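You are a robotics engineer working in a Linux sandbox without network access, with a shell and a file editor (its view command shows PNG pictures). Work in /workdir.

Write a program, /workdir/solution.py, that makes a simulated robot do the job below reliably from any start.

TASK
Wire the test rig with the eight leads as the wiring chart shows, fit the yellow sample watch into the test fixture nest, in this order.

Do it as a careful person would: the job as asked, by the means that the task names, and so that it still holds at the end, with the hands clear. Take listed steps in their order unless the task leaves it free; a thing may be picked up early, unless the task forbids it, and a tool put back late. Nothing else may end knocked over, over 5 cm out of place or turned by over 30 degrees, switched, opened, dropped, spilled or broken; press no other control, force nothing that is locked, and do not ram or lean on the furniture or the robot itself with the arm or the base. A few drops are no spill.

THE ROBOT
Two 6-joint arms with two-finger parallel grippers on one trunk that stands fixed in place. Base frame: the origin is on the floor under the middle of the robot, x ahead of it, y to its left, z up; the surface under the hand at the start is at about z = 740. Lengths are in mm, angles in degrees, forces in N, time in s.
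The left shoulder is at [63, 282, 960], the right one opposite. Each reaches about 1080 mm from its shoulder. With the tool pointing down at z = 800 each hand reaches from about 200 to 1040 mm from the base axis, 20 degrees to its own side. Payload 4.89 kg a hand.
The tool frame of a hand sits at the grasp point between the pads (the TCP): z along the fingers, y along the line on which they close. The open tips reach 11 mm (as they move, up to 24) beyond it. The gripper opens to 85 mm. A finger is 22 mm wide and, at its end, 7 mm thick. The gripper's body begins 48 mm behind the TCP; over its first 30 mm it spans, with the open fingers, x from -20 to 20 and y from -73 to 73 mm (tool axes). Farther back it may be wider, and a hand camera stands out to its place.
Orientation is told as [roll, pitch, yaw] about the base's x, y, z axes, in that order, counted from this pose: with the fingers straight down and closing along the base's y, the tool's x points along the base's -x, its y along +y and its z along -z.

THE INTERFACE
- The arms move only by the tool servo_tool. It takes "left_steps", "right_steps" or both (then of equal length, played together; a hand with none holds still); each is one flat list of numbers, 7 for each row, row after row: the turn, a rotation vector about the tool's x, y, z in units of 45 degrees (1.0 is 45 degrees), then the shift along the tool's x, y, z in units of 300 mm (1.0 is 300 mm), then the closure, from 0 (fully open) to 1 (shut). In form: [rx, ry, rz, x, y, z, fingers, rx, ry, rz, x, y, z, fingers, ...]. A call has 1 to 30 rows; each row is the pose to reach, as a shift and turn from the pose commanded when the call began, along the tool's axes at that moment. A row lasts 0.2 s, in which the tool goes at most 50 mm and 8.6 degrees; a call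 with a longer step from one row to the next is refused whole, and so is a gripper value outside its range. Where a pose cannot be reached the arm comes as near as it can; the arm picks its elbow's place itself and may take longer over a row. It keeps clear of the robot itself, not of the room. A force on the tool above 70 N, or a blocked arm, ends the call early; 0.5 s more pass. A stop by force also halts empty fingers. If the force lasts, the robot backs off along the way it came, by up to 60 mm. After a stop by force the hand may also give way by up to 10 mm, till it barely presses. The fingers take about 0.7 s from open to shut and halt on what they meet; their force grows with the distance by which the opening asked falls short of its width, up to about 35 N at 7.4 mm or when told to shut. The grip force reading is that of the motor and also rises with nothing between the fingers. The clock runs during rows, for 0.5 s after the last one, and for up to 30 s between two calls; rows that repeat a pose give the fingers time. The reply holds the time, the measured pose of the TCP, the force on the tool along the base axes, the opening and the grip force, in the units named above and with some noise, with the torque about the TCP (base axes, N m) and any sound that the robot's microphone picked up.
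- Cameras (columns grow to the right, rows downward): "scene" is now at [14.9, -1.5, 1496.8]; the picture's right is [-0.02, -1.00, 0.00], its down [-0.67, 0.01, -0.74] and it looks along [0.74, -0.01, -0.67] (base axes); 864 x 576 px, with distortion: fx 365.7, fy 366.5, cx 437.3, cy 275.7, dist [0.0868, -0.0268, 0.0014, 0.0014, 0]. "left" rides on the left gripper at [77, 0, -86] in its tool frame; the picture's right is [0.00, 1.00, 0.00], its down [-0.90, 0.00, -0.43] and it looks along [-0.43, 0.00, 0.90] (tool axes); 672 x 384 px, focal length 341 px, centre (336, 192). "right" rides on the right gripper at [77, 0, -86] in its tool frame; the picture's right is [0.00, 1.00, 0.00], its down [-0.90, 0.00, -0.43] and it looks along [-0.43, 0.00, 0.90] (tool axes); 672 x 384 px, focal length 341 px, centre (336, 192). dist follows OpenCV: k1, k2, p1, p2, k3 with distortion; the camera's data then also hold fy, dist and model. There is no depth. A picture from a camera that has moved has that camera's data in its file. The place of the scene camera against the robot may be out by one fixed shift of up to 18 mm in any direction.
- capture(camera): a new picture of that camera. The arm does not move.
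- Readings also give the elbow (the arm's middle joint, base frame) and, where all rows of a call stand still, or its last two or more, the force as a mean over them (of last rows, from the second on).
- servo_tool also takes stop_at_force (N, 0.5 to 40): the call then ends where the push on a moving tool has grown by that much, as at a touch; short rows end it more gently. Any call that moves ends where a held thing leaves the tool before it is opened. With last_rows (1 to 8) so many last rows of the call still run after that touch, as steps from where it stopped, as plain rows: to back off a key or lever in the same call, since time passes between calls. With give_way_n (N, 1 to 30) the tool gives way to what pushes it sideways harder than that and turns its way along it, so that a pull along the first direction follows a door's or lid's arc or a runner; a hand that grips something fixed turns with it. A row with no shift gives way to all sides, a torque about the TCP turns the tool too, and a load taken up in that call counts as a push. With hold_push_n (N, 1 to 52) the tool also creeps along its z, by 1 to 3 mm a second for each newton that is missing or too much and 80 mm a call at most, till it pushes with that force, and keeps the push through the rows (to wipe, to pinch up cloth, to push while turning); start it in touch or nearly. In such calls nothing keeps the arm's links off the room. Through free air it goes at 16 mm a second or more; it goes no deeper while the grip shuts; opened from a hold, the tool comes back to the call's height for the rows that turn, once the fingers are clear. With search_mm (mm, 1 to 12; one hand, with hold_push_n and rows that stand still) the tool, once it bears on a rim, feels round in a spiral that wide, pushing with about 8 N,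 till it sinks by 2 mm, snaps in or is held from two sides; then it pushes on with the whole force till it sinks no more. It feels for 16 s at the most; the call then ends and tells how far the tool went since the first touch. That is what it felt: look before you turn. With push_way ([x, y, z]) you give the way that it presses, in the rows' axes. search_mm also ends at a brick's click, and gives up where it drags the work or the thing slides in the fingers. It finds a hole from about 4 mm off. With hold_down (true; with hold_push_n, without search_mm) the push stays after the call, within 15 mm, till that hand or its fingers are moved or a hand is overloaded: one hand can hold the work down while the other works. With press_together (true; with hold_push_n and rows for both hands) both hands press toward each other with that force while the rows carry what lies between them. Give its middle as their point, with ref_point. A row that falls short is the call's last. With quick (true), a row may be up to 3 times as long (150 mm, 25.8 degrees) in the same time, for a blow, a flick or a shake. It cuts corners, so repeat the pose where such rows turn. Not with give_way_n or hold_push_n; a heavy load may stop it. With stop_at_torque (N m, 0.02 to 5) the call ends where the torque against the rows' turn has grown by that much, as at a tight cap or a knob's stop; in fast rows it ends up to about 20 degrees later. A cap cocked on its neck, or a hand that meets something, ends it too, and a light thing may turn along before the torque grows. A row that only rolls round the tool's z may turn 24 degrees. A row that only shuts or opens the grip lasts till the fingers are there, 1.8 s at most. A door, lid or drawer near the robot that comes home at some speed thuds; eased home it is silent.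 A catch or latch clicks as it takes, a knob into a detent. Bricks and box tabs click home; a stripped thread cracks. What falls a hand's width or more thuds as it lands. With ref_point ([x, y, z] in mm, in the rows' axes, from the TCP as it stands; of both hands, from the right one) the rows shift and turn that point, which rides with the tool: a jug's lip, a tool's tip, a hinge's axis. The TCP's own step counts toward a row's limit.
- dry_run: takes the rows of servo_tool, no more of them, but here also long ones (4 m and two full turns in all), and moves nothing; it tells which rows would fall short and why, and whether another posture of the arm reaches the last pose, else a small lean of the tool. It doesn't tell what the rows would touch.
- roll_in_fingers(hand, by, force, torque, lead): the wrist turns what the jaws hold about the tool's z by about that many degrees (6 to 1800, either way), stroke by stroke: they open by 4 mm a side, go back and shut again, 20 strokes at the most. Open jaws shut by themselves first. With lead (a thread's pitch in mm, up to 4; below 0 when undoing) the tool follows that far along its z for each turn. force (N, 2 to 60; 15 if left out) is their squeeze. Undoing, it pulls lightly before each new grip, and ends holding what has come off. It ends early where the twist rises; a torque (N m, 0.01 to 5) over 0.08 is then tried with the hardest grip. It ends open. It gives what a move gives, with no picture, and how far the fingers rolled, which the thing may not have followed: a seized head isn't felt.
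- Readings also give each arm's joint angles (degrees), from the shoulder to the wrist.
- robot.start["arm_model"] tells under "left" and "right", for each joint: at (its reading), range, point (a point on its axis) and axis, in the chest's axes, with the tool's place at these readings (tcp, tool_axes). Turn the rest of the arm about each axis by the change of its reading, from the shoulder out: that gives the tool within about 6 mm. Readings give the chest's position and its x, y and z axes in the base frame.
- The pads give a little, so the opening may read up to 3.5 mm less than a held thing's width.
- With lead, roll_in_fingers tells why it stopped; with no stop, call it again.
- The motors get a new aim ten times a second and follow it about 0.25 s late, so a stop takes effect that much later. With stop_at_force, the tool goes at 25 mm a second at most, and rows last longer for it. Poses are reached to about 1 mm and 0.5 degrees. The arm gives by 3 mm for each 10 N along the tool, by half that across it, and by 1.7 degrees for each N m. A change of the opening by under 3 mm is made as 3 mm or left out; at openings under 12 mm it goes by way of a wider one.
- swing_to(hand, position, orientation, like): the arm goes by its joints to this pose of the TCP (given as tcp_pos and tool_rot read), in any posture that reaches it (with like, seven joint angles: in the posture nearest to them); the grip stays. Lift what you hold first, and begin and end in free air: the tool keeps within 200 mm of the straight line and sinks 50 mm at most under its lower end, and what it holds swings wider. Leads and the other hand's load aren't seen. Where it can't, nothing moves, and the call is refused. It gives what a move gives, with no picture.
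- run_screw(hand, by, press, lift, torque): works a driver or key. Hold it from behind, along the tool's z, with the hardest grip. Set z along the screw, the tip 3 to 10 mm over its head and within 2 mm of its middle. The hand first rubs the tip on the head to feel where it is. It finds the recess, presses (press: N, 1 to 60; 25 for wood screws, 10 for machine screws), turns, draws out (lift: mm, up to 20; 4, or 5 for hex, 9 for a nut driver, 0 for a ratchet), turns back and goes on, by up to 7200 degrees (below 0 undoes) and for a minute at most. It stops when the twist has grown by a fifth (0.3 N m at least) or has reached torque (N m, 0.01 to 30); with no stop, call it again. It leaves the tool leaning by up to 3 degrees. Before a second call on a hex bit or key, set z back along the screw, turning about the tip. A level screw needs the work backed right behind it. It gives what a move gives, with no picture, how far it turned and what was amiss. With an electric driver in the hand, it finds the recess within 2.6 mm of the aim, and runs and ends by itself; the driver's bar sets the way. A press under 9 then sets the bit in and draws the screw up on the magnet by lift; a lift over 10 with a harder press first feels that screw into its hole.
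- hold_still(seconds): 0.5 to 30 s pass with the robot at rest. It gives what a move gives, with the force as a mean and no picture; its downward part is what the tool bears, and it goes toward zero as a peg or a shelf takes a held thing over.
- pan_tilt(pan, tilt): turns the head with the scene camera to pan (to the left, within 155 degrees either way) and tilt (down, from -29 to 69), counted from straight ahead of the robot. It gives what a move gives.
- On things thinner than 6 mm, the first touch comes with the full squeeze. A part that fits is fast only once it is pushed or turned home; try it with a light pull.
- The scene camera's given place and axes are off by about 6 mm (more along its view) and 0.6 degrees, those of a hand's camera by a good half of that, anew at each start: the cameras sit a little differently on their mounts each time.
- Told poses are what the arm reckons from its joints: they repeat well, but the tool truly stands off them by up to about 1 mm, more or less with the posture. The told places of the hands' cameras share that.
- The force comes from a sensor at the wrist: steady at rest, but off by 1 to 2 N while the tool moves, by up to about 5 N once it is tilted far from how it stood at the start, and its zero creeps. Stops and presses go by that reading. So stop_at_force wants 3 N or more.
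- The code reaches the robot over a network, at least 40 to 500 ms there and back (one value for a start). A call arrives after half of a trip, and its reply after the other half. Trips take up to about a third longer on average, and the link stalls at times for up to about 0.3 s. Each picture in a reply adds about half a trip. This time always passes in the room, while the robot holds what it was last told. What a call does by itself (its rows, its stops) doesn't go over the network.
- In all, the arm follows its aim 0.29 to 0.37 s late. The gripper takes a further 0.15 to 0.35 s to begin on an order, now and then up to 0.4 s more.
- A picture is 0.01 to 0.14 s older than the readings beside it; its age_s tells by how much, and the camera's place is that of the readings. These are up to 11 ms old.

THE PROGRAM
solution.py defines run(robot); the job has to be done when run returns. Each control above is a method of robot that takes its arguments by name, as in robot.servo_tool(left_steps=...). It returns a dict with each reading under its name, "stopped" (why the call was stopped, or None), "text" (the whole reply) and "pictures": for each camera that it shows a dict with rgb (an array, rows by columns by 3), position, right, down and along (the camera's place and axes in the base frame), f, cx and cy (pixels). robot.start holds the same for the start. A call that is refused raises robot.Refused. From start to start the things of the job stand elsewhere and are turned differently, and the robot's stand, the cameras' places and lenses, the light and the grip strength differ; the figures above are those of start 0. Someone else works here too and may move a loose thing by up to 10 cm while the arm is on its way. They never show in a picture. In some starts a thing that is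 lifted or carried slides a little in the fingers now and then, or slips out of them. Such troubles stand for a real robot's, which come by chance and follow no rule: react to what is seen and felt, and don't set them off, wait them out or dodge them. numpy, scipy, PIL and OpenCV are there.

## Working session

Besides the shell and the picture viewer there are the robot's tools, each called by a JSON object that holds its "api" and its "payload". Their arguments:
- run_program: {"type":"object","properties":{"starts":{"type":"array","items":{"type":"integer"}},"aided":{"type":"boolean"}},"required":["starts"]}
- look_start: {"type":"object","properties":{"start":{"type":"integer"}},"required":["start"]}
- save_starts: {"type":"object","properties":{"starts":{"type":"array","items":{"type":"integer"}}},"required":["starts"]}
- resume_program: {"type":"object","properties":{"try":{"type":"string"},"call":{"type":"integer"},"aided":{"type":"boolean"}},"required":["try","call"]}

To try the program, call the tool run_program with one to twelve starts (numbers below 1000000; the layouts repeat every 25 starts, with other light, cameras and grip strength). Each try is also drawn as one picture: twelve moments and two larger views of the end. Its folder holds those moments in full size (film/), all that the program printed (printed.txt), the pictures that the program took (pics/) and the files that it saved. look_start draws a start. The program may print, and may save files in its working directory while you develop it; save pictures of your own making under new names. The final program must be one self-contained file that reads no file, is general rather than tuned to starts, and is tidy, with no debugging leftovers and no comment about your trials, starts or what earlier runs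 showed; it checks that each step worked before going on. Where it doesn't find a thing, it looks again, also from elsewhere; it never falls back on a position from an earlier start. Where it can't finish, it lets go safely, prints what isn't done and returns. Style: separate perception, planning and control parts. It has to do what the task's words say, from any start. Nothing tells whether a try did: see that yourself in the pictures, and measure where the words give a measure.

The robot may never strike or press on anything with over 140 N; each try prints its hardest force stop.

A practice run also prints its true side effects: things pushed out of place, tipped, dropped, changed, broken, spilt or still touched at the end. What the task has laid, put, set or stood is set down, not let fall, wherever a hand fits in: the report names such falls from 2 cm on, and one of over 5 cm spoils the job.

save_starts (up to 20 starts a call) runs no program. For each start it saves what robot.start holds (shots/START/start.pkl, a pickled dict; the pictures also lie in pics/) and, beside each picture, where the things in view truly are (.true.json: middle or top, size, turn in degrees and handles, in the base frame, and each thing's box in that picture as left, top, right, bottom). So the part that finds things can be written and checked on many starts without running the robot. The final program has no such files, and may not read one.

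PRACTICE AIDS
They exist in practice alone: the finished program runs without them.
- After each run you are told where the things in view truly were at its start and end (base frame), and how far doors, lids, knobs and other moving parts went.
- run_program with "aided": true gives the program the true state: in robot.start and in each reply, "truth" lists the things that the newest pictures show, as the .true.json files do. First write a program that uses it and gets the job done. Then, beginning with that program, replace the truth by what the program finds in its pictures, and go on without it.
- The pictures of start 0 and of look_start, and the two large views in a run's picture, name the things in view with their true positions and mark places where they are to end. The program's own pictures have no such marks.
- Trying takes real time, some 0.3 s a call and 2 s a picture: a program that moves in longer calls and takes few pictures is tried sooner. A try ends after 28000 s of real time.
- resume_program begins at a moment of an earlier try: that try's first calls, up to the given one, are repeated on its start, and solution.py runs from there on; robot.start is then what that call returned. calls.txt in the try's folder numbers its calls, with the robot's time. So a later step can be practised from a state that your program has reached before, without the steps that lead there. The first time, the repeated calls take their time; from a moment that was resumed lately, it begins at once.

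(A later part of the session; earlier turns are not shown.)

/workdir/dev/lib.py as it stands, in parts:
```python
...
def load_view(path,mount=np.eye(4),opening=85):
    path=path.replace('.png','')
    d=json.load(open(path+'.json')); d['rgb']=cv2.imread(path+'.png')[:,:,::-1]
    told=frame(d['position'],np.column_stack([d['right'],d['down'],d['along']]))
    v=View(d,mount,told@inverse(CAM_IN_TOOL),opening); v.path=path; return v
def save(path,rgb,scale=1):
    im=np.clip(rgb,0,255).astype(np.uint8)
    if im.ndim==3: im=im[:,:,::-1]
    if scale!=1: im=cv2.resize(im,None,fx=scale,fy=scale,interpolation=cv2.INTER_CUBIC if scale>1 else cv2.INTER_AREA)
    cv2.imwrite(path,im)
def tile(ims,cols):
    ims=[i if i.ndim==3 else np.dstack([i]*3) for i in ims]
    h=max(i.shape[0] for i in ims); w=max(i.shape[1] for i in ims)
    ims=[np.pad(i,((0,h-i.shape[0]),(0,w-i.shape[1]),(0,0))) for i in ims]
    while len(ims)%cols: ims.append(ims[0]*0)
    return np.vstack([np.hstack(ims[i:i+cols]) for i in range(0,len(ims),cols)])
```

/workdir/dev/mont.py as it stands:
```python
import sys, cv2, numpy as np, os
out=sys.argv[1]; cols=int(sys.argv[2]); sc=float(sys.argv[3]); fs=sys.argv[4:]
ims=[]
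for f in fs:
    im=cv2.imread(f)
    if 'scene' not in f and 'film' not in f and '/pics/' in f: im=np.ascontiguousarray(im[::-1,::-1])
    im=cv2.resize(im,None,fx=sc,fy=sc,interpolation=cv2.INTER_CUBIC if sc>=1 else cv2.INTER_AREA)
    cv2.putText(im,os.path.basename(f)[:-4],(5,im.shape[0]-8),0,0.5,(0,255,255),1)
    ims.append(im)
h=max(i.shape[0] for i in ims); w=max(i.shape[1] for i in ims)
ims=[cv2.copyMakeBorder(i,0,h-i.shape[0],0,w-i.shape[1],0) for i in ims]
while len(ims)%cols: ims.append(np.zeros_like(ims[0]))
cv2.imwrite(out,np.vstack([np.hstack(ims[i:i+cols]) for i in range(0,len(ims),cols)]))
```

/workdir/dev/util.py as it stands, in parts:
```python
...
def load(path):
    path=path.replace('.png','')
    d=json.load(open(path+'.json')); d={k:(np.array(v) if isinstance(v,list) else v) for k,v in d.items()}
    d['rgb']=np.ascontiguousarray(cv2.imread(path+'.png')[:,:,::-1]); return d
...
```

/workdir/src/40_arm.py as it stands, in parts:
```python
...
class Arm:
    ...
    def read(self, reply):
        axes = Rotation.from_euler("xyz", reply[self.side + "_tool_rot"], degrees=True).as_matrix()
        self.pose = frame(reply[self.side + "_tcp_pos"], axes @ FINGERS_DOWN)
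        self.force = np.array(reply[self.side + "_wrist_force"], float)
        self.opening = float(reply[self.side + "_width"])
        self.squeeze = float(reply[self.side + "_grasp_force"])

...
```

{"api": "run_program", "payload": {"starts": [1,2,4,5,6,7,8,9,10,11,25], "aided": true}}

```text
start 1: the program ran to its end; ended at 115 s after 66 calls; force stops 0; side effects: none; picture: runs/007_start1/film.png
truly, at the start (base frame, mm): red lead middle [769.0, 302.0, 743.0]; red plug middle [677.0, 341.0, 747.0], turned -115.0 degrees; red plug middle [658.0, 301.0, 747.0], turned -115.0 degrees; black lead middle [844.0, 143.0, 743.0]; black plug middle [745.0, 169.0, 747.0], turned -79.0 degrees; black plug middle [753.0, 126.0, 747.0], turned -79.0 degrees; yellow lead middle [858.0, 403.0, 743.0]; yellow plug middle [786.0, 368.0, 747.0], turned -89.0 degrees; yellow plug middle [787.0, 324.0, 747.0], turned -89.0 degrees; orange lead middle [833.0, 243.0, 744.0]; orange plug middle [728.0, 265.0, 747.0], turned -72.0 degrees; orange plug middle [741.0, 223.0, 747.0], turned -72.0 degrees; blue lead middle [826.0, -151.0, 743.0]; blue plug middle [716.0, -128.0, 747.0], turned -83.0 degrees; blue plug middle [721.0, -172.0, 747.0], turned -83.0 degrees; white lead middle [844.0, 2.0, 744.0]
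truly, at the end (base frame, mm): red lead middle [769.0, 302.0, 743.0]; red plug middle [677.0, 341.0, 747.0], turned -115.0 degrees; red plug middle [658.0, 301.0, 747.0], turned -115.0 degrees; black lead middle [844.0, 143.0, 743.0]; black plug middle [745.0, 169.0, 747.0], turned -79.0 degrees; black plug middle [753.0, 126.0, 747.0], turned -79.0 degrees; yellow lead middle [858.0, 403.0, 743.0]; yellow plug middle [786.0, 368.0, 747.0], turned -89.0 degrees; yellow plug middle [787.0, 324.0, 747.0], turned -89.0 degrees; orange lead middle [833.0, 243.0, 744.0]; orange plug middle [728.0, 265.0, 747.0], turned -72.0 degrees; orange plug middle [741.0, 223.0, 747.0], turned -72.0 degrees; blue lead middle [826.0, -151.0, 743.0]; blue plug middle [716.0, -128.0, 747.0], turned -83.0 degrees; blue plug middle [721.0, -172.0, 747.0], turned -83.0 degrees; white lead middle [844.0, 2.0, 744.0]
left rig [900.04  85.34 769.72] [ 0.09 -0.   -0.01] mount [-2.21 -3.92 -5.19] [-0.17  0.32 -0.1 ] wall 28
right rig [899.45  85.15 768.9 ] [-0.04  0.   -0.06] mount [ 3.29 -0.08 -5.72] [-0.29  0.06  0.19] wall 130
wall 163.5285346508026 began 1798860600.190777

start 2: the program ran to its end; ended at 102 s after 62 calls; force stops 0; side effects: none; picture: runs/007_start2/film.png
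truly, at the start (base frame, mm): red lead middle [851.0, 226.0, 743.0]; red plug middle [766.0, 263.0, 747.0], turned -68.0 degrees; red plug middle [782.0, 223.0, 747.0], turned -68.0 degrees; black lead middle [775.0, 58.0, 743.0]; black plug middle [663.0, 50.0, 747.0], turned -53.0 degrees; black plug middle [690.0, 15.0, 747.0], turned -53.0 degrees; yellow lead middle [792.0, 327.0, 743.0]; yellow plug middle [698.0, 382.0, 747.0], turned -109.0 degrees; yellow plug middle [684.0, 341.0, 747.0], turned -109.0 degrees; orange lead middle [853.0, 125.0, 743.0]; orange plug middle [766.0, 121.0, 747.0], turned -69.0 degrees; orange plug middle [781.0, 80.0, 747.0], turned -69.0 degrees; blue lead middle [839.0, -253.0, 743.0]; blue plug middle [731.0, -246.0, 747.0], turned -73.0 degrees; blue plug middle [744.0, -288.0, 747.0], turned -73.0 degrees; white lead middle [859.0, -64.0, 743.0]
truly, at the end (base frame, mm): red lead middle [851.0, 226.0, 743.0]; red plug middle [766.0, 263.0, 747.0], turned -68.0 degrees; red plug middle [782.0, 223.0, 747.0], turned -68.0 degrees; black lead middle [775.0, 58.0, 743.0]; black plug middle [663.0, 50.0, 747.0], turned -53.0 degrees; black plug middle [690.0, 15.0, 747.0], turned -53.0 degrees; yellow lead middle [792.0, 327.0, 743.0]; yellow plug middle [698.0, 382.0, 747.0], turned -109.0 degrees; yellow plug middle [684.0, 341.0, 747.0], turned -109.0 degrees; orange lead middle [853.0, 125.0, 743.0]; orange plug middle [766.0, 121.0, 747.0], turned -69.0 degrees; orange plug middle [781.0, 80.0, 747.0], turned -69.0 degrees; blue lead middle [839.0, -253.0, 743.0]; blue plug middle [731.0, -246.0, 747.0], turned -73.0 degrees; blue plug middle [744.0, -288.0, 747.0], turned -73.0 degrees; white lead middle [859.0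, -64.0, 743.0]
left rig [900.6  -14.52 770.6 ] [-0.07 -0.    0.07] mount [-1.25  1.69  4.48] [-0.24  0.28 -0.24] wall 31
right rig [899.52 -14.98 769.43] [-0.1  -0.    0.01] mount [ 0.56 -1.92  3.22] [-0.19 -0.24 -0.1 ] wall 121
wall 151.44024634361267 began 1798860621.8221955

start 4: the program ran to its end; ended at 109 s after 65 calls; force stops 0; side effects: none; picture: runs/007_start4/film.png
truly, at the start (base frame, mm): red lead middle [851.0, 233.0, 743.0]; red plug middle [758.0, 261.0, 747.0], turned -88.0 degrees; red plug middle [759.0, 217.0, 747.0], turned -88.0 degrees; black lead middle [805.0, 91.0, 743.0]; black plug middle [702.0, 58.0, 747.0], turned -61.0 degrees; black plug middle [723.0, 19.0, 747.0], turned -61.0 degrees; yellow lead middle [840.0, 330.0, 743.0]; yellow plug middle [753.0, 347.0, 747.0], turned -106.0 degrees; yellow plug middle [741.0, 304.0, 747.0], turned -106.0 degrees; orange lead middle [849.0, 157.0, 746.0]; orange plug middle [757.0, 185.0, 747.0], turned -94.0 degrees; orange plug middle [754.0, 141.0, 747.0], turned -94.0 degrees; blue lead middle [870.0, -277.0, 776.0]; blue plug middle [788.0, -236.0, 747.0], turned -103.0 degrees; blue plug middle [777.0, -279.0, 747.0], turned -103.0 degrees; white lead middle [814.0, -57.0, 743.0]
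truly, at the end (base frame, mm): red lead middle [851.0, 233.0, 743.0]; red plug middle [758.0, 261.0, 747.0], turned -88.0 degrees; red plug middle [759.0, 217.0, 747.0], turned -88.0 degrees; black lead middle [805.0, 91.0, 743.0]; black plug middle [702.0, 58.0, 747.0], turned -61.0 degrees; black plug middle [723.0, 19.0, 747.0], turned -61.0 degrees; yellow lead middle [840.0, 330.0, 743.0]; yellow plug middle [753.0, 347.0, 747.0], turned -106.0 degrees; yellow plug middle [741.0, 304.0, 747.0], turned -106.0 degrees; orange lead middle [849.0, 157.0, 746.0]; orange plug middle [757.0, 185.0, 747.0], turned -94.0 degrees; orange plug middle [754.0, 141.0, 747.0], turned -94.0 degrees; blue lead middle [870.0, -277.0, 776.0]; blue plug middle [788.0, -236.0, 747.0], turned -103.0 degrees; blue plug middle [777.0, -279.0, 747.0], turned -103.0 degrees; white lead middle [814.0, -57.0, 743.0]
left rig [900.22 -14.81 769.97] [0.01 0.   0.  ] mount [1.82 4.17 7.08] [-0.27 -0.25  0.22] wall 30
right rig [899.75 -14.82 769.77] [-0.01 -0.   -0.06] mount [ 0.2  -2.74 -3.75] [ 0.02 -0.21 -0.41] wall 126
wall 154.49864101409912 began 1798860599.5727904

start 5: the program ran to its end; ended at 103 s after 64 calls; force stops 0; side effects: none; picture: runs/007_start5/film.png
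truly, at the start (base frame, mm): red lead middle [845.0, 215.0, 743.0]; red plug middle [777.0, 221.0, 747.0], turned -122.0 degrees; red plug middle [754.0, 183.0, 747.0], turned -122.0 degrees; black lead middle [860.0, 33.0, 748.0]; black plug middle [801.0, 42.0, 747.0], turned -115.0 degrees; black plug middle [782.0, 2.0, 747.0], turned -115.0 degrees; yellow lead middle [778.0, 343.0, 743.0]; yellow plug middle [674.0, 373.0, 747.0], turned -94.0 degrees; yellow plug middle [670.0, 329.0, 747.0], turned -94.0 degrees; orange lead middle [816.0, 136.0, 743.0]; orange plug middle [707.0, 138.0, 747.0], turned -80.0 degrees; orange plug middle [715.0, 95.0, 747.0], turned -80.0 degrees; blue lead middle [837.0, -263.0, 743.0]; blue plug middle [736.0, -243.0, 747.0], turned -96.0 degrees; blue plug middle [731.0, -287.0, 747.0], turned -96.0 degrees; white lead middle [858.0, -66.0, 746.0]
truly, at the end (base frame, mm): red lead middle [845.0, 215.0, 743.0]; red plug middle [777.0, 221.0, 747.0], turned -122.0 degrees; red plug middle [754.0, 183.0, 747.0], turned -122.0 degrees; black lead middle [860.0, 33.0, 748.0]; black plug middle [801.0, 42.0, 747.0], turned -115.0 degrees; black plug middle [782.0, 2.0, 747.0], turned -115.0 degrees; yellow lead middle [778.0, 343.0, 743.0]; yellow plug middle [674.0, 373.0, 747.0], turned -94.0 degrees; yellow plug middle [670.0, 329.0, 747.0], turned -94.0 degrees; orange lead middle [816.0, 136.0, 743.0]; orange plug middle [707.0, 138.0, 747.0], turned -80.0 degrees; orange plug middle [715.0, 95.0, 747.0], turned -80.0 degrees; blue lead middle [837.0, -263.0, 743.0]; blue plug middle [736.0, -243.0, 747.0], turned -96.0 degrees; blue plug middle [731.0, -287.0, 747.0], turned -96.0 degrees; white lead middle [858.0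, -66.0, 746.0]
left rig [900.01 -14.42 770.37] [ 0.01 -0.    0.09] mount [ 0.73  0.68 -2.47] [ 0.05  0.57 -0.18] wall 32
right rig [900.33 -14.38 771.21] [ 0.12 -0.   -0.  ] mount [-2.66  3.03 -5.37] [-0.51  0.09  0.14] wall 118
wall 149.37781691551208 began 1798860624.7369072

start 6: the program ran to its end; ended at 107 s after 63 calls; force stops 0; side effects: none; picture: runs/007_start6/film.png
truly, at the start (base frame, mm): red lead middle [811.0, 157.0, 743.0]; red plug middle [703.0, 147.0, 747.0], turned -73.0 degrees; red plug middle [716.0, 105.0, 747.0], turned -73.0 degrees; black lead middle [835.0, -77.0, 743.0]; black plug middle [752.0, -41.0, 747.0], turned -122.0 degrees; black plug middle [729.0, -79.0, 747.0], turned -122.0 degrees; yellow lead middle [840.0, 240.0, 743.0]; yellow plug middle [758.0, 234.0, 747.0], turned -91.0 degrees; yellow plug middle [757.0, 190.0, 747.0], turned -91.0 degrees; orange lead middle [858.0, 29.0, 746.0]; orange plug middle [790.0, 54.0, 747.0], turned -108.0 degrees; orange plug middle [776.0, 12.0, 747.0], turned -108.0 degrees; blue lead middle [839.0, -343.0, 743.0]; blue plug middle [733.0, -327.0, 747.0], turned -67.0 degrees; blue plug middle [750.0, -368.0, 747.0], turned -67.0 degrees; white lead middle [844.0, -158.0, 743.0]
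truly, at the end (base frame, mm): red lead middle [811.0, 157.0, 743.0]; red plug middle [703.0, 147.0, 747.0], turned -73.0 degrees; red plug middle [716.0, 105.0, 747.0], turned -73.0 degrees; black lead middle [835.0, -77.0, 743.0]; black plug middle [752.0, -41.0, 747.0], turned -122.0 degrees; black plug middle [729.0, -79.0, 747.0], turned -122.0 degrees; yellow lead middle [840.0, 240.0, 743.0]; yellow plug middle [758.0, 234.0, 747.0], turned -91.0 degrees; yellow plug middle [757.0, 190.0, 747.0], turned -91.0 degrees; orange lead middle [858.0, 29.0, 746.0]; orange plug middle [790.0, 54.0, 747.0], turned -108.0 degrees; orange plug middle [776.0, 12.0, 747.0], turned -108.0 degrees; blue lead middle [839.0, -343.0, 743.0]; blue plug middle [733.0, -327.0, 747.0], turned -67.0 degrees; blue plug middle [750.0, -368.0, 747.0], turned -67.0 degrees; white lead middle [844.0, -158.0, 743.0]
left rig [ 900.18 -115.23  770.77] [-0.07  0.   -0.03] mount [1.41 4.19 4.49] [ 0.17 -0.02  0.11] wall 29
right rig [ 900.32 -115.73  770.04] [-0.1  0.  -0.1] mount [-0.14  0.95  0.  ] [ 0.08 -0.09 -0.14] wall 124
wall 152.74152660369873 began 1798860578.8344696

start 7: the program ran to its end; ended at 103 s after 62 calls; force stops 0; side effects: none; picture: runs/007_start7/film.png
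truly, at the start (base frame, mm): red lead middle [844.0, 171.0, 743.0]; red plug middle [748.0, 189.0, 747.0], turned -94.0 degrees; red plug middle [744.0, 145.0, 747.0], turned -94.0 degrees; black lead middle [840.0, 7.0, 744.0]; black plug middle [737.0, 10.0, 747.0], turned -80.0 degrees; black plug middle [745.0, -33.0, 747.0], turned -80.0 degrees; yellow lead middle [791.0, 325.0, 743.0]; yellow plug middle [682.0, 306.0, 747.0], turned -63.0 degrees; yellow plug middle [702.0, 267.0, 747.0], turned -63.0 degrees; orange lead middle [759.0, 16.0, 743.0]; orange plug middle [651.0, 28.0, 747.0], turned -85.0 degrees; orange plug middle [655.0, -16.0, 747.0], turned -85.0 degrees; blue lead middle [870.0, -314.0, 743.0]; blue plug middle [806.0, -359.0, 747.0], turned -81.0 degrees; blue plug middle [813.0, -403.0, 747.0], turned -81.0 degrees; white lead middle [820.0, -157.0, 743.0]
truly, at the end (base frame, mm): red lead middle [844.0, 171.0, 743.0]; red plug middle [748.0, 189.0, 747.0], turned -94.0 degrees; red plug middle [744.0, 145.0, 747.0], turned -94.0 degrees; black lead middle [840.0, 7.0, 744.0]; black plug middle [737.0, 10.0, 747.0], turned -80.0 degrees; black plug middle [745.0, -33.0, 747.0], turned -80.0 degrees; yellow lead middle [791.0, 325.0, 743.0]; yellow plug middle [682.0, 306.0, 747.0], turned -63.0 degrees; yellow plug middle [702.0, 267.0, 747.0], turned -63.0 degrees; orange lead middle [759.0, 16.0, 743.0]; orange plug middle [651.0, 28.0, 747.0], turned -85.0 degrees; orange plug middle [655.0, -16.0, 747.0], turned -85.0 degrees; blue lead middle [870.0, -314.0, 743.0]; blue plug middle [806.0, -359.0, 747.0], turned -81.0 degrees; blue plug middle [813.0, -403.0, 747.0], turned -81.0 degrees; white lead middle [820.0,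 -157.0, 743.0]
left rig [899.42 -65.13 769.38] [ 0.03  0.   -0.05] mount [ 1.25  1.1  -0.25] [-0.23  0.3   0.15] wall 31
right rig [899.64 -64.12 769.85] [ 0.14  0.   -0.24] mount [ 2.73 -3.62 12.84] [ 0.03 -0.14  0.05] wall 114
wall 144.83521389961243 began 1798860578.9477112

start 8: the program ran to its end; ended at 106 s after 64 calls; force stops 0; side effects: none; picture: runs/007_start8/film.png
truly, at the start (base frame, mm): red lead middle [848.0, 228.0, 743.0]; red plug middle [749.0, 237.0, 747.0], turned -77.0 degrees; red plug middle [759.0, 194.0, 747.0], turned -77.0 degrees; black lead middle [852.0, 28.0, 744.0]; black plug middle [770.0, 78.0, 747.0], turned -108.0 degrees; black plug middle [757.0, 36.0, 747.0], turned -108.0 degrees; yellow lead middle [766.0, 269.0, 743.0]; yellow plug middle [679.0, 277.0, 747.0], turned -116.0 degrees; yellow plug middle [660.0, 238.0, 747.0], turned -116.0 degrees; orange lead middle [800.0, 138.0, 743.0]; orange plug middle [694.0, 163.0, 747.0], turned -92.0 degrees; orange plug middle [693.0, 119.0, 747.0], turned -92.0 degrees; blue lead middle [784.0, -273.0, 743.0]; blue plug middle [683.0, -229.0, 747.0], turned -102.0 degrees; blue plug middle [673.0, -272.0, 747.0], turned -102.0 degrees; white lead middle [770.0, -5.0, 743.0]
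truly, at the end (base frame, mm): red lead middle [848.0, 228.0, 743.0]; red plug middle [749.0, 237.0, 747.0], turned -77.0 degrees; red plug middle [759.0, 194.0, 747.0], turned -77.0 degrees; black lead middle [852.0, 28.0, 744.0]; black plug middle [770.0, 78.0, 747.0], turned -108.0 degrees; black plug middle [757.0, 36.0, 747.0], turned -108.0 degrees; yellow lead middle [766.0, 269.0, 743.0]; yellow plug middle [679.0, 277.0, 747.0], turned -116.0 degrees; yellow plug middle [660.0, 238.0, 747.0], turned -116.0 degrees; orange lead middle [800.0, 138.0, 743.0]; orange plug middle [694.0, 163.0, 747.0], turned -92.0 degrees; orange plug middle [693.0, 119.0, 747.0], turned -92.0 degrees; blue lead middle [784.0, -273.0, 743.0]; blue plug middle [683.0, -229.0, 747.0], turned -102.0 degrees; blue plug middle [673.0, -272.0, 747.0], turned -102.0 degrees; white lead middle [770.0, -5.0, 743.0]
left rig [900.81 -15.19 771.62] [-0.11 -0.    0.01] mount [-3.59 -1.17 -8.15] [ 0.2   0.11 -0.  ] wall 30
right rig [899.61 -14.57 768.87] [-0.08 -0.    0.05] mount [-1.82 -0.53 -1.68] [ 0.31 -0.1   0.32] wall 125
wall 154.03504133224487 began 1798860578.7868218

start 9: the program ran to its end; ended at 105 s after 64 calls; force stops 0; side effects: none; picture: runs/007_start9/film.png
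truly, at the start (base frame, mm): red lead middle [860.0, 227.0, 743.0]; red plug middle [790.0, 262.0, 747.0], turned -116.0 degrees; red plug middle [771.0, 223.0, 747.0], turned -116.0 degrees; black lead middle [854.0, 138.0, 747.0]; black plug middle [768.0, 173.0, 747.0], turned -98.0 degrees; black plug middle [761.0, 130.0, 747.0], turned -98.0 degrees; yellow lead middle [795.0, 383.0, 743.0]; yellow plug middle [685.0, 399.0, 747.0], turned -75.0 degrees; yellow plug middle [696.0, 357.0, 747.0], turned -75.0 degrees; orange lead middle [769.0, 45.0, 743.0]; orange plug middle [690.0, 121.0, 747.0], turned -122.0 degrees; orange plug middle [667.0, 83.0, 747.0], turned -122.0 degrees; blue lead middle [854.0, -265.0, 743.0]; blue plug middle [760.0, -252.0, 747.0], turned -89.0 degrees; blue plug middle [761.0, -296.0, 747.0], turned -89.0 degrees; white lead middle [846.0, -57.0, 743.0]
truly, at the end (base frame, mm): red lead middle [860.0, 227.0, 743.0]; red plug middle [790.0, 262.0, 747.0], turned -116.0 degrees; red plug middle [771.0, 223.0, 747.0], turned -116.0 degrees; black lead middle [854.0, 138.0, 747.0]; black plug middle [768.0, 173.0, 747.0], turned -98.0 degrees; black plug middle [761.0, 130.0, 747.0], turned -98.0 degrees; yellow lead middle [795.0, 383.0, 743.0]; yellow plug middle [685.0, 399.0, 747.0], turned -75.0 degrees; yellow plug middle [696.0, 357.0, 747.0], turned -75.0 degrees; orange lead middle [769.0, 45.0, 743.0]; orange plug middle [690.0, 121.0, 747.0], turned -122.0 degrees; orange plug middle [667.0, 83.0, 747.0], turned -122.0 degrees; blue lead middle [854.0, -265.0, 743.0]; blue plug middle [760.0, -252.0, 747.0], turned -89.0 degrees; blue plug middle [761.0, -296.0, 747.0], turned -89.0 degrees; white lead middle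 [846.0, -57.0, 743.0]
left rig [900.1  -15.36 770.36] [-0.  0.  0.] mount [-2.7  -3.17  0.96] [ 0.24  0.21 -0.03] wall 29
right rig [899.92 -15.27 769.84] [-0.01  0.   -0.03] mount [ 0.94  2.32 -0.12] [-0.28  0.03  0.09] wall 122
wall 152.69954371452332 began 1798860601.0778055

start 10: the program ran to its end; ended at 99 s after 62 calls; force stops 0; side effects: none; picture: runs/007_start10/film.png
truly, at the start (base frame, mm): red lead middle [852.0, 185.0, 743.0]; red plug middle [764.0, 224.0, 747.0], turned -98.0 degrees; red plug middle [757.0, 180.0, 747.0], turned -98.0 degrees; black lead middle [801.0, -34.0, 744.0]; black plug middle [699.0, -13.0, 747.0], turned -90.0 degrees; black plug middle [690.0, -54.0, 747.0], turned -91.0 degrees; yellow lead middle [786.0, 305.0, 743.0]; yellow plug middle [686.0, 349.0, 747.0], turned -72.0 degrees; yellow plug middle [700.0, 307.0, 747.0], turned -72.0 degrees; orange lead middle [793.0, 11.0, 744.0]; orange plug middle [726.0, 99.0, 747.0], turned -131.0 degrees; orange plug middle [701.0, 65.0, 747.0], turned -128.0 degrees; blue lead middle [854.0, -316.0, 743.0]; blue plug middle [767.0, -299.0, 747.0], turned -101.0 degrees; blue plug middle [758.0, -342.0, 747.0], turned -101.0 degrees; white lead middle [859.0, -117.0, 747.0]
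truly, at the end (base frame, mm): red lead middle [852.0, 185.0, 743.0]; red plug middle [764.0, 224.0, 747.0], turned -98.0 degrees; red plug middle [757.0, 180.0, 747.0], turned -98.0 degrees; black lead middle [801.0, -34.0, 744.0]; black plug middle [699.0, -13.0, 747.0], turned -90.0 degrees; black plug middle [690.0, -54.0, 747.0], turned -91.0 degrees; yellow lead middle [786.0, 305.0, 743.0]; yellow plug middle [686.0, 349.0, 747.0], turned -72.0 degrees; yellow plug middle [700.0, 307.0, 747.0], turned -72.0 degrees; orange lead middle [793.0, 11.0, 744.0]; orange plug middle [726.0, 99.0, 747.0], turned -131.0 degrees; orange plug middle [701.0, 65.0, 747.0], turned -128.0 degrees; blue lead middle [854.0, -316.0, 743.0]; blue plug middle [767.0, -299.0, 747.0], turned -101.0 degrees; blue plug middle [758.0, -342.0, 747.0], turned -101.0 degrees; white lead middle [859.0, -117.0, 747.0]
left rig [899.62 -64.89 769.45] [ 0.04 -0.   -0.03] mount [-2.43 -0.12  6.6 ] [-0.01 -0.44 -0.25] wall 29
right rig [899.67 -64.56 770.45] [ 0.04 -0.    0.04] mount [ 2.18  0.99 -3.09] [ 0.06  0.16 -0.07] wall 114
wall 142.3976812362671 began 1798860576.7333927

start 11: the program ran to its end; ended at 87 s after 60 calls; force stops 0; side effects: none; picture: runs/007_start11/film.png
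truly, at the start (base frame, mm): red lead middle [872.0, 235.0, 743.0]; red plug middle [804.0, 229.0, 747.0], turned -80.0 degrees; red plug middle [811.0, 185.0, 747.0], turned -80.0 degrees; black lead middle [870.0, 12.0, 743.0]; black plug middle [811.0, -20.0, 747.0], turned -96.0 degrees; black plug middle [807.0, -64.0, 747.0], turned -96.0 degrees; yellow lead middle [832.0, 388.0, 743.0]; yellow plug middle [728.0, 411.0, 747.0], turned -59.0 degrees; yellow plug middle [751.0, 373.0, 747.0], turned -59.0 degrees; orange lead middle [762.0, 163.0, 743.0]; orange plug middle [653.0, 164.0, 747.0], turned -79.0 degrees; orange plug middle [662.0, 121.0, 747.0], turned -79.0 degrees; blue lead middle [822.0, -210.0, 743.0]; blue plug middle [711.0, -219.0, 747.0], turned -73.0 degrees; blue plug middle [724.0, -261.0, 747.0], turned -73.0 degrees; white lead middle [774.0, -48.0, 743.0]
truly, at the end (base frame, mm): red lead middle [872.0, 235.0, 743.0]; red plug middle [804.0, 229.0, 747.0], turned -80.0 degrees; red plug middle [811.0, 185.0, 747.0], turned -80.0 degrees; black lead middle [870.0, 12.0, 743.0]; black plug middle [811.0, -20.0, 747.0], turned -96.0 degrees; black plug middle [807.0, -64.0, 747.0], turned -96.0 degrees; yellow lead middle [832.0, 388.0, 743.0]; yellow plug middle [728.0, 411.0, 747.0], turned -59.0 degrees; yellow plug middle [751.0, 373.0, 747.0], turned -59.0 degrees; orange lead middle [762.0, 163.0, 743.0]; orange plug middle [653.0, 164.0, 747.0], turned -79.0 degrees; orange plug middle [662.0, 121.0, 747.0], turned -79.0 degrees; blue lead middle [822.0, -210.0, 743.0]; blue plug middle [711.0, -219.0, 747.0], turned -73.0 degrees; blue plug middle [724.0, -261.0, 747.0], turned -73.0 degrees; white lead middle [774.0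, -48.0, 743.0]
left rig [899.43 -15.69 770.39] [ 0.01  0.   -0.1 ] mount [-4.72  2.17  4.84] [-0.37  0.05  0.41] wall 32
right rig [901.12 -16.14 770.58] [-0.03 -0.   -0.11] mount [-0.14 -1.04  3.49] [-0.   -0.09 -0.14] wall 101
wall 129.21693778038025 began 1798860624.5198698

start 25: the program ran to its end; ended at 129 s after 68 calls; force stops 0; side effects: none; picture: runs/007_start25/film.png
truly, at the start (base frame, mm): red lead middle [840.0, 303.0, 744.0]; red plug middle [753.0, 372.0, 747.0], turned -97.0 degrees; red plug middle [748.0, 329.0, 747.0], turned -97.0 degrees; black lead middle [763.0, 65.0, 743.0]; black plug middle [657.0, 88.0, 747.0], turned -91.0 degrees; black plug middle [656.0, 44.0, 747.0], turned -91.0 degrees; yellow lead middle [778.0, 366.0, 743.0]; yellow plug middle [675.0, 370.0, 747.0], turned -92.0 degrees; yellow plug middle [674.0, 326.0, 747.0], turned -92.0 degrees; orange lead middle [868.0, 170.0, 743.0]; orange plug middle [795.0, 175.0, 747.0], turned -86.0 degrees; orange plug middle [797.0, 131.0, 747.0], turned -86.0 degrees; blue lead middle [788.0, -214.0, 743.0]; blue plug middle [687.0, -169.0, 747.0], turned -103.0 degrees; blue plug middle [677.0, -212.0, 747.0], turned -103.0 degrees; white lead middle [797.0, -19.0, 743.0]
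truly, at the end (base frame, mm): red lead middle [840.0, 303.0, 744.0]; red plug middle [753.0, 372.0, 747.0], turned -97.0 degrees; red plug middle [748.0, 329.0, 747.0], turned -97.0 degrees; black lead middle [763.0, 65.0, 743.0]; black plug middle [657.0, 88.0, 747.0], turned -91.0 degrees; black plug middle [656.0, 44.0, 747.0], turned -91.0 degrees; yellow lead middle [778.0, 366.0, 743.0]; yellow plug middle [675.0, 370.0, 747.0], turned -92.0 degrees; yellow plug middle [674.0, 326.0, 747.0], turned -92.0 degrees; orange lead middle [868.0, 170.0, 743.0]; orange plug middle [795.0, 175.0, 747.0], turned -86.0 degrees; orange plug middle [797.0, 131.0, 747.0], turned -86.0 degrees; blue lead middle [788.0, -214.0, 743.0]; blue plug middle [687.0, -169.0, 747.0], turned -103.0 degrees; blue plug middle [677.0, -212.0, 747.0], turned -103.0 degrees; white lead middle [797.0, -19.0, 743.0]
left rig [900.18  34.98 770.26] [ 0.01  0.   -0.06] mount [ 1.4  -1.34  5.97] [-0.69 -0.18  0.37] wall 31
right rig [899.96  34.23 769.75] [-0.05 -0.   -0.07] mount [-2.93 -1.52 -2.81] [ 0.11 -0.   -0.19] wall 147
wall 178.63738465309143 began 1798860599.8279705
```

```bash
cd /workdir; mv runs/006_start3 runs/007_start3; ls runs/007_start3/pics | grep png | tr '\n' ' '; P=runs/007_start3/pics; python3 dev/mont.py tmp/m.png 3 0.9 $(ls $P/*.png | grep -v 000_ | sed -n '10p;9p;8p;22p;23p;24p;11p;12p;13p')
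```

```text
000_left.png 000_right.png 000_scene.png 004_left.png 006_left.png 008_left.png 011_left.png 014_left.png 016_left.png 019_left.png 021_left.png 024_left.png 026_left.png 030_left.png 033_left.png 037_left.png 041_left.png 046_right.png 049_right.png 051_right.png 053_right.png 056_right.png 059_right.png 061_right.png 064_right.png 066_right.png 069_right.png 073_right.png 
```

View /workdir/tmp/m.png

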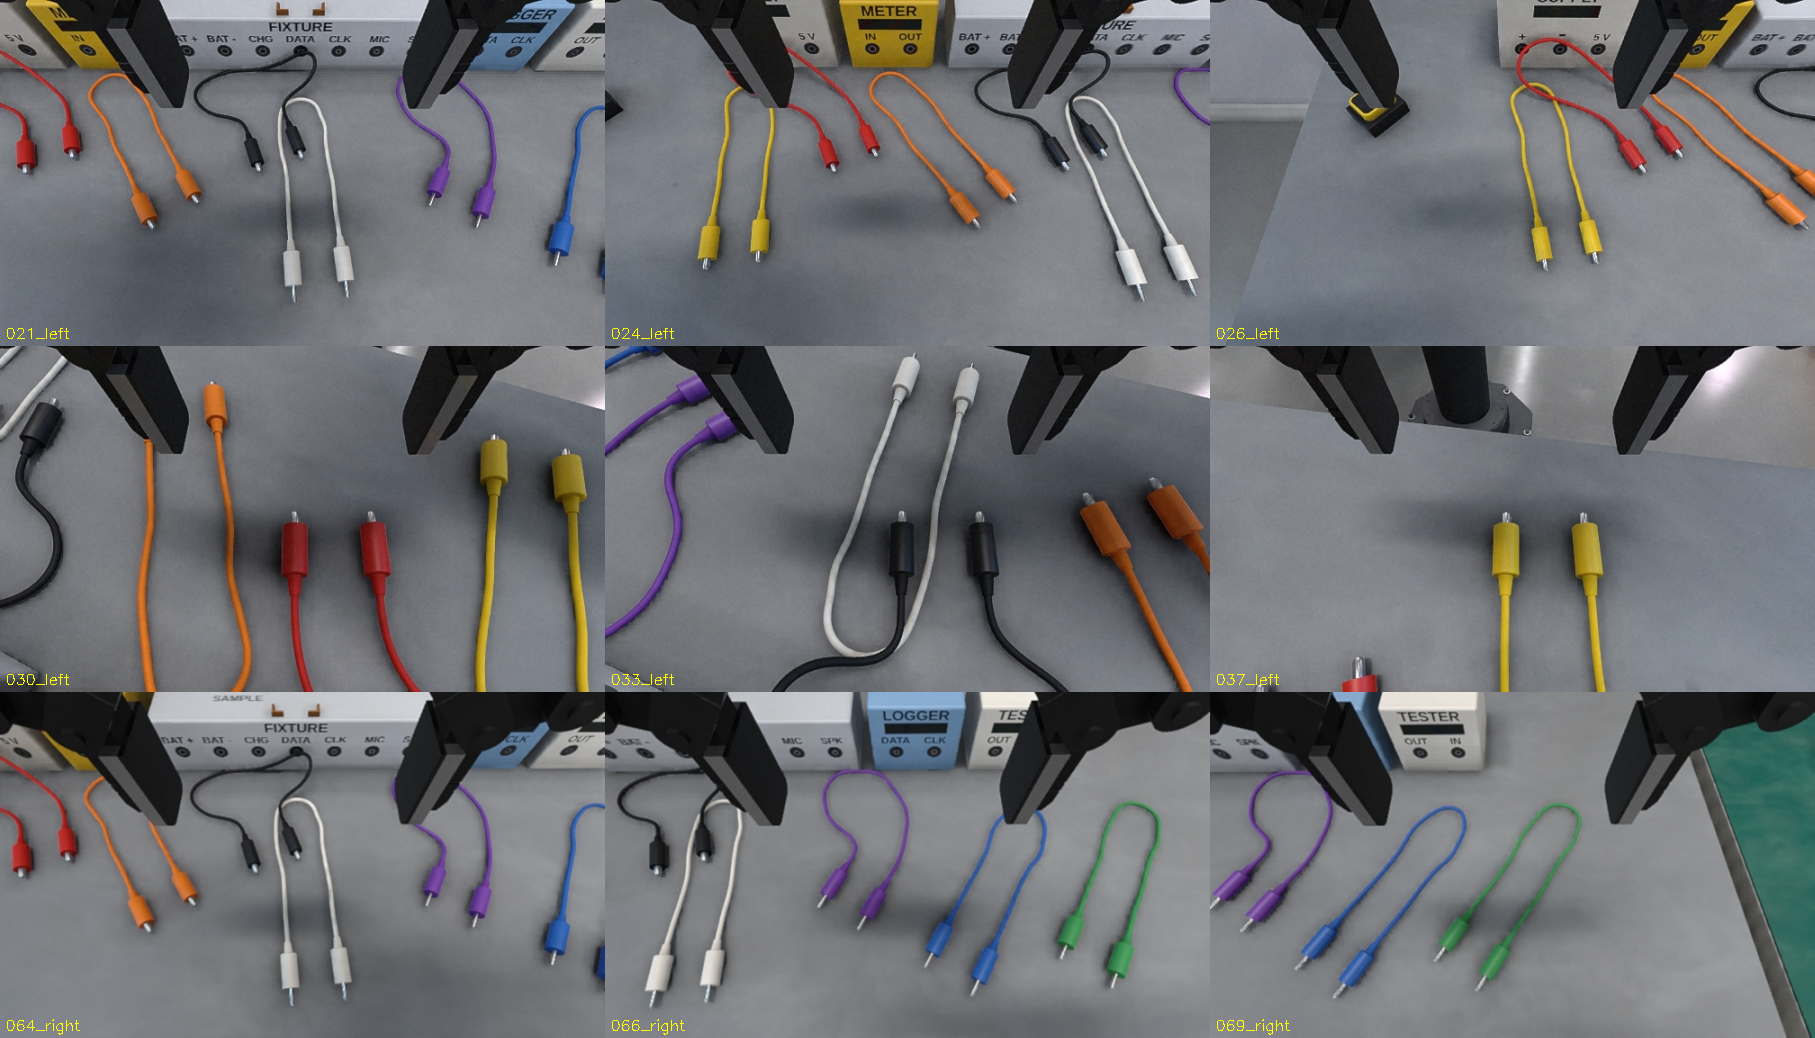

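```bash
cd /workdir; L=""; R=""; for s in 1 2 3 4 5 6 7 8 9 10 11 25; do P=runs/007_start$s/pics; L="$L $(ls $P/*_left.png | sed -n 10p)"; R="$R $(ls $P/*_right.png | sed -n 10p)"; done; python3 dev/mont.py tmp/m.png 4 0.7 $L $R
```

```text
(no output)
```

View /workdir/tmp/m.png

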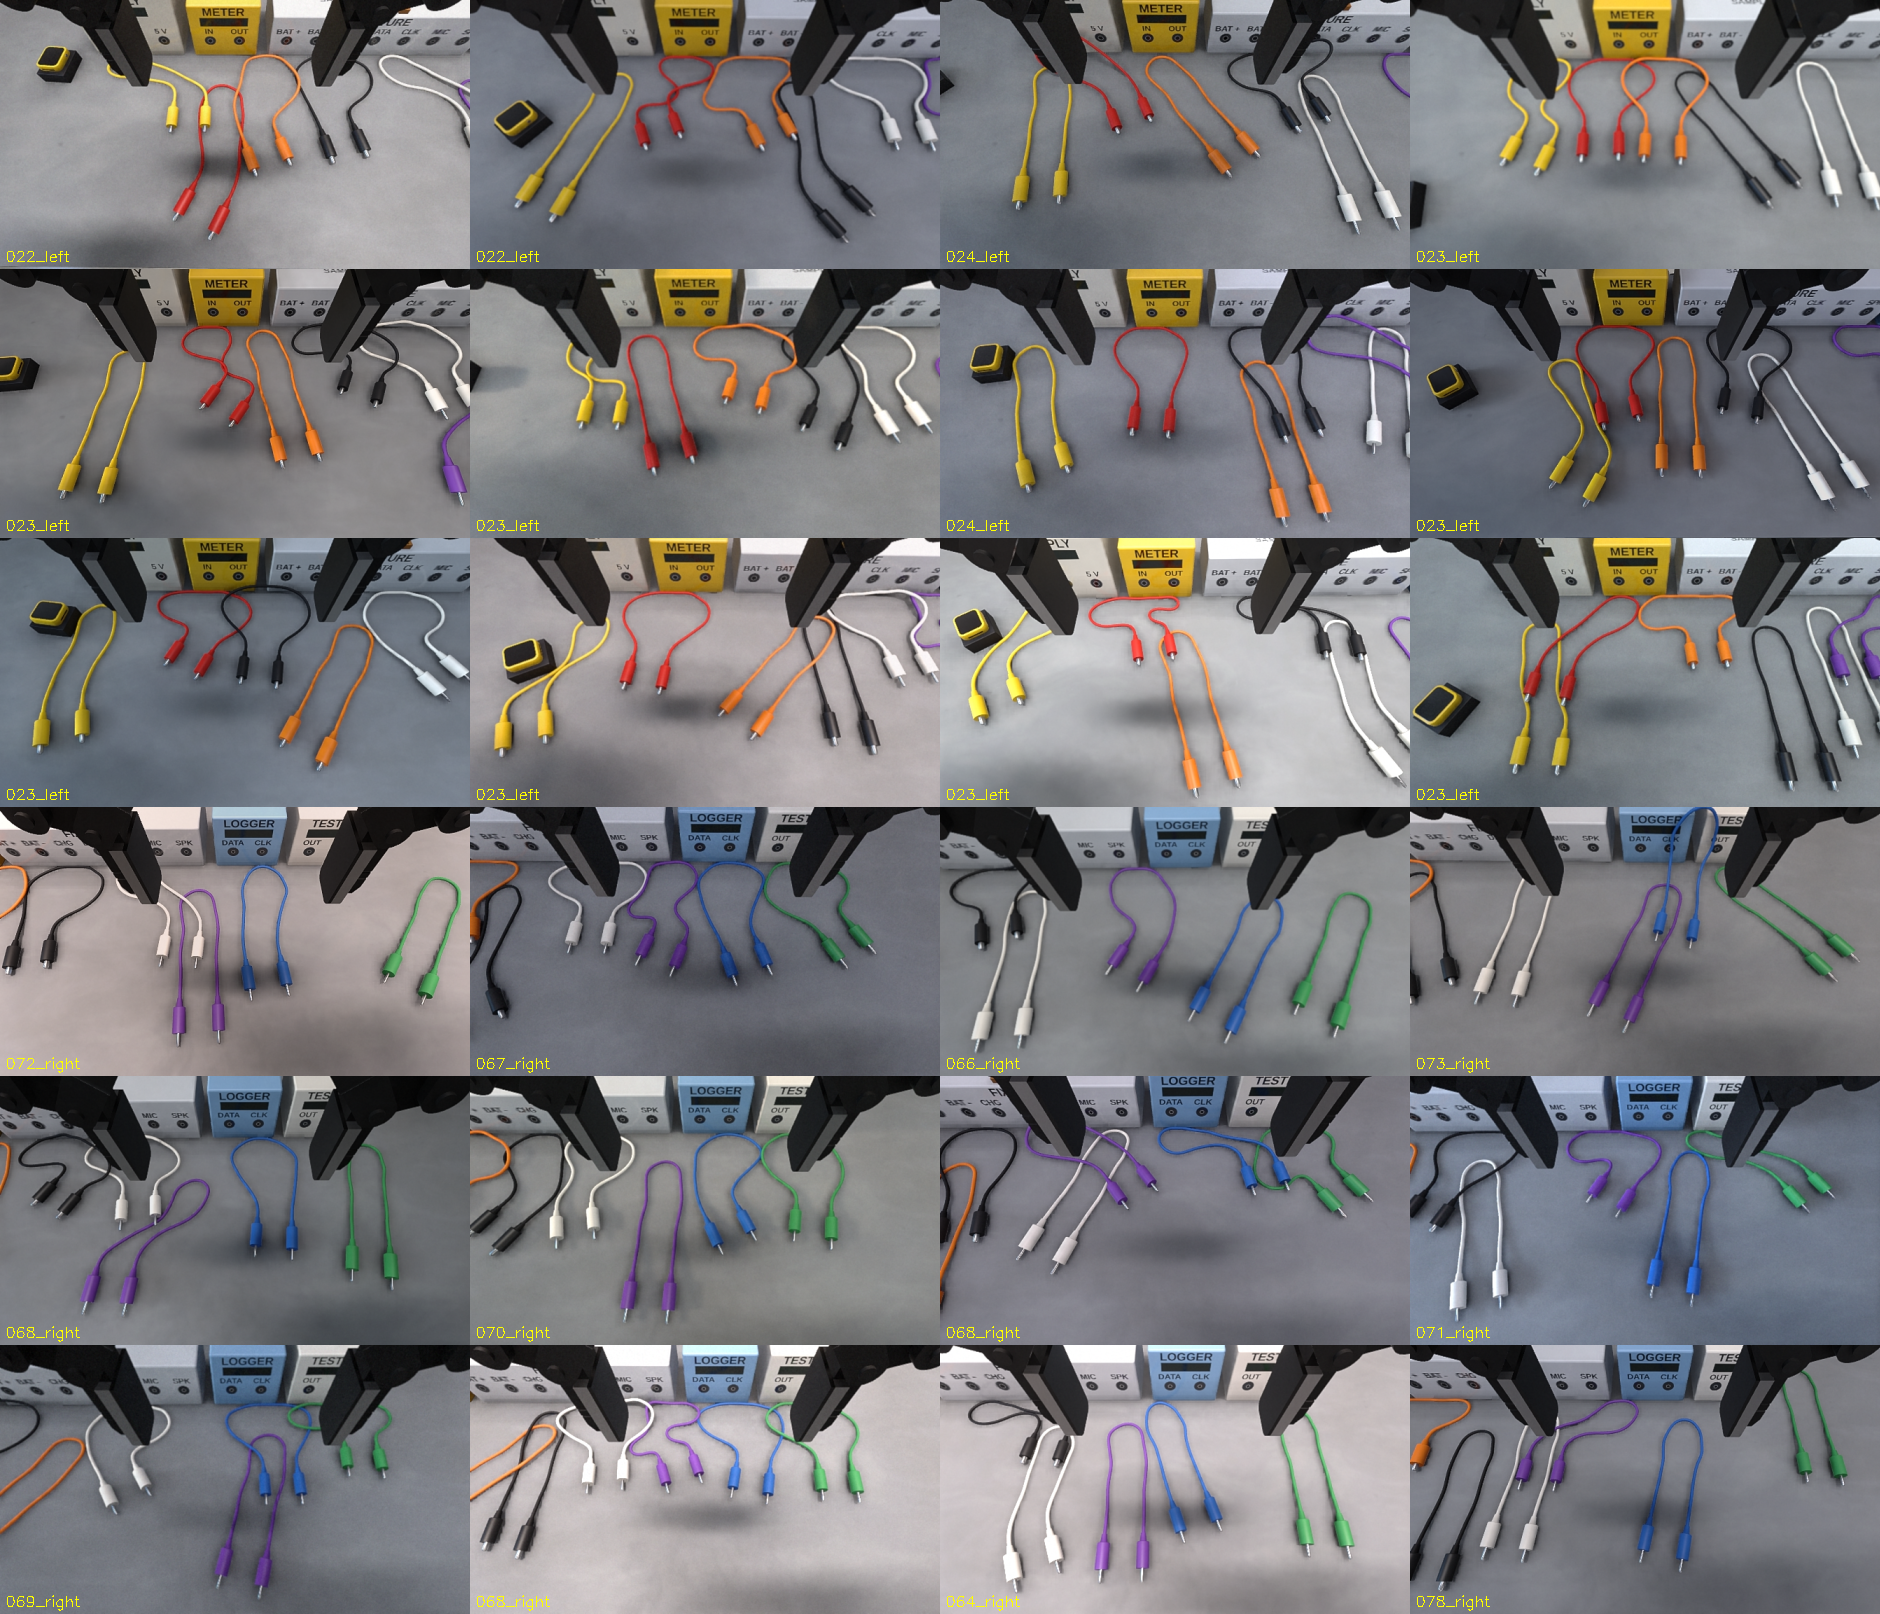

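```bash
cd /workdir; cat >> dev/lib.py <<'E'
STARTS=[1,2,3,4,5,6,7,8,9,10,11,25]
def load_start(s,run='007'):
    d=f'/workdir/runs/{run}_start{s}'
    log=pickle.load(open(glob.glob(d+'/**/log.pkl',recursive=True)[0],'rb'))
    out={'truth':log['truth']}
    for side in ('left','right'):
        rig,mount=log[side]
        fs=sorted(glob.glob(f'{d}/pics/*_{side}.png'))
        V=[load_view(f,mount) for f in fs]
        out[side]=dict(rig=rig,mount=mount,start=V[0],cal=V[1:8],over=V[8:11],close=V[11:])
    return out
E
cat > dev/t1.py <<'E'
exec(open('/workdir/dev/lib.py').read())
ims=[]
for s in STARTS:
    D=load_start(s)
    v=D['left']['close'][1]
    im=v.rgb[::-1,::-1][130:330,240:440]
    ims.append(im)
for s in STARTS:
    D=load_start(s)
    v=D['left']['over'][0]
    g=v.rgb.min(2); o=cv2.morphologyEx(g,cv2.MORPH_TOPHAT,np.ones((41,41)))
    o=cv2.erode(o,np.ones((11,11)));o[280:]=0
    r,c=np.unravel_index(o.argmax(),o.shape); r=max(r,50);c=min(max(c,50),620)
    ims.append(cv2.resize(v.rgb[r-50:r+50,c-50:c+50][::-1,::-1],None,fx=2,fy=2,interpolation=cv2.INTER_CUBIC))
save('tmp/m.png',tile(ims,6),1.5)
print(D['truth'][0])
E
python3 dev/t1.py
```

```text
{'name': 'red plug', 'centre': [753.0, 372.0, 747.0], 'size': [14.0, 14.0, 48.0], 'yaw': -97.0, 'tilt': 90, 'foot_top_z': [740.0, 754.0]}
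```

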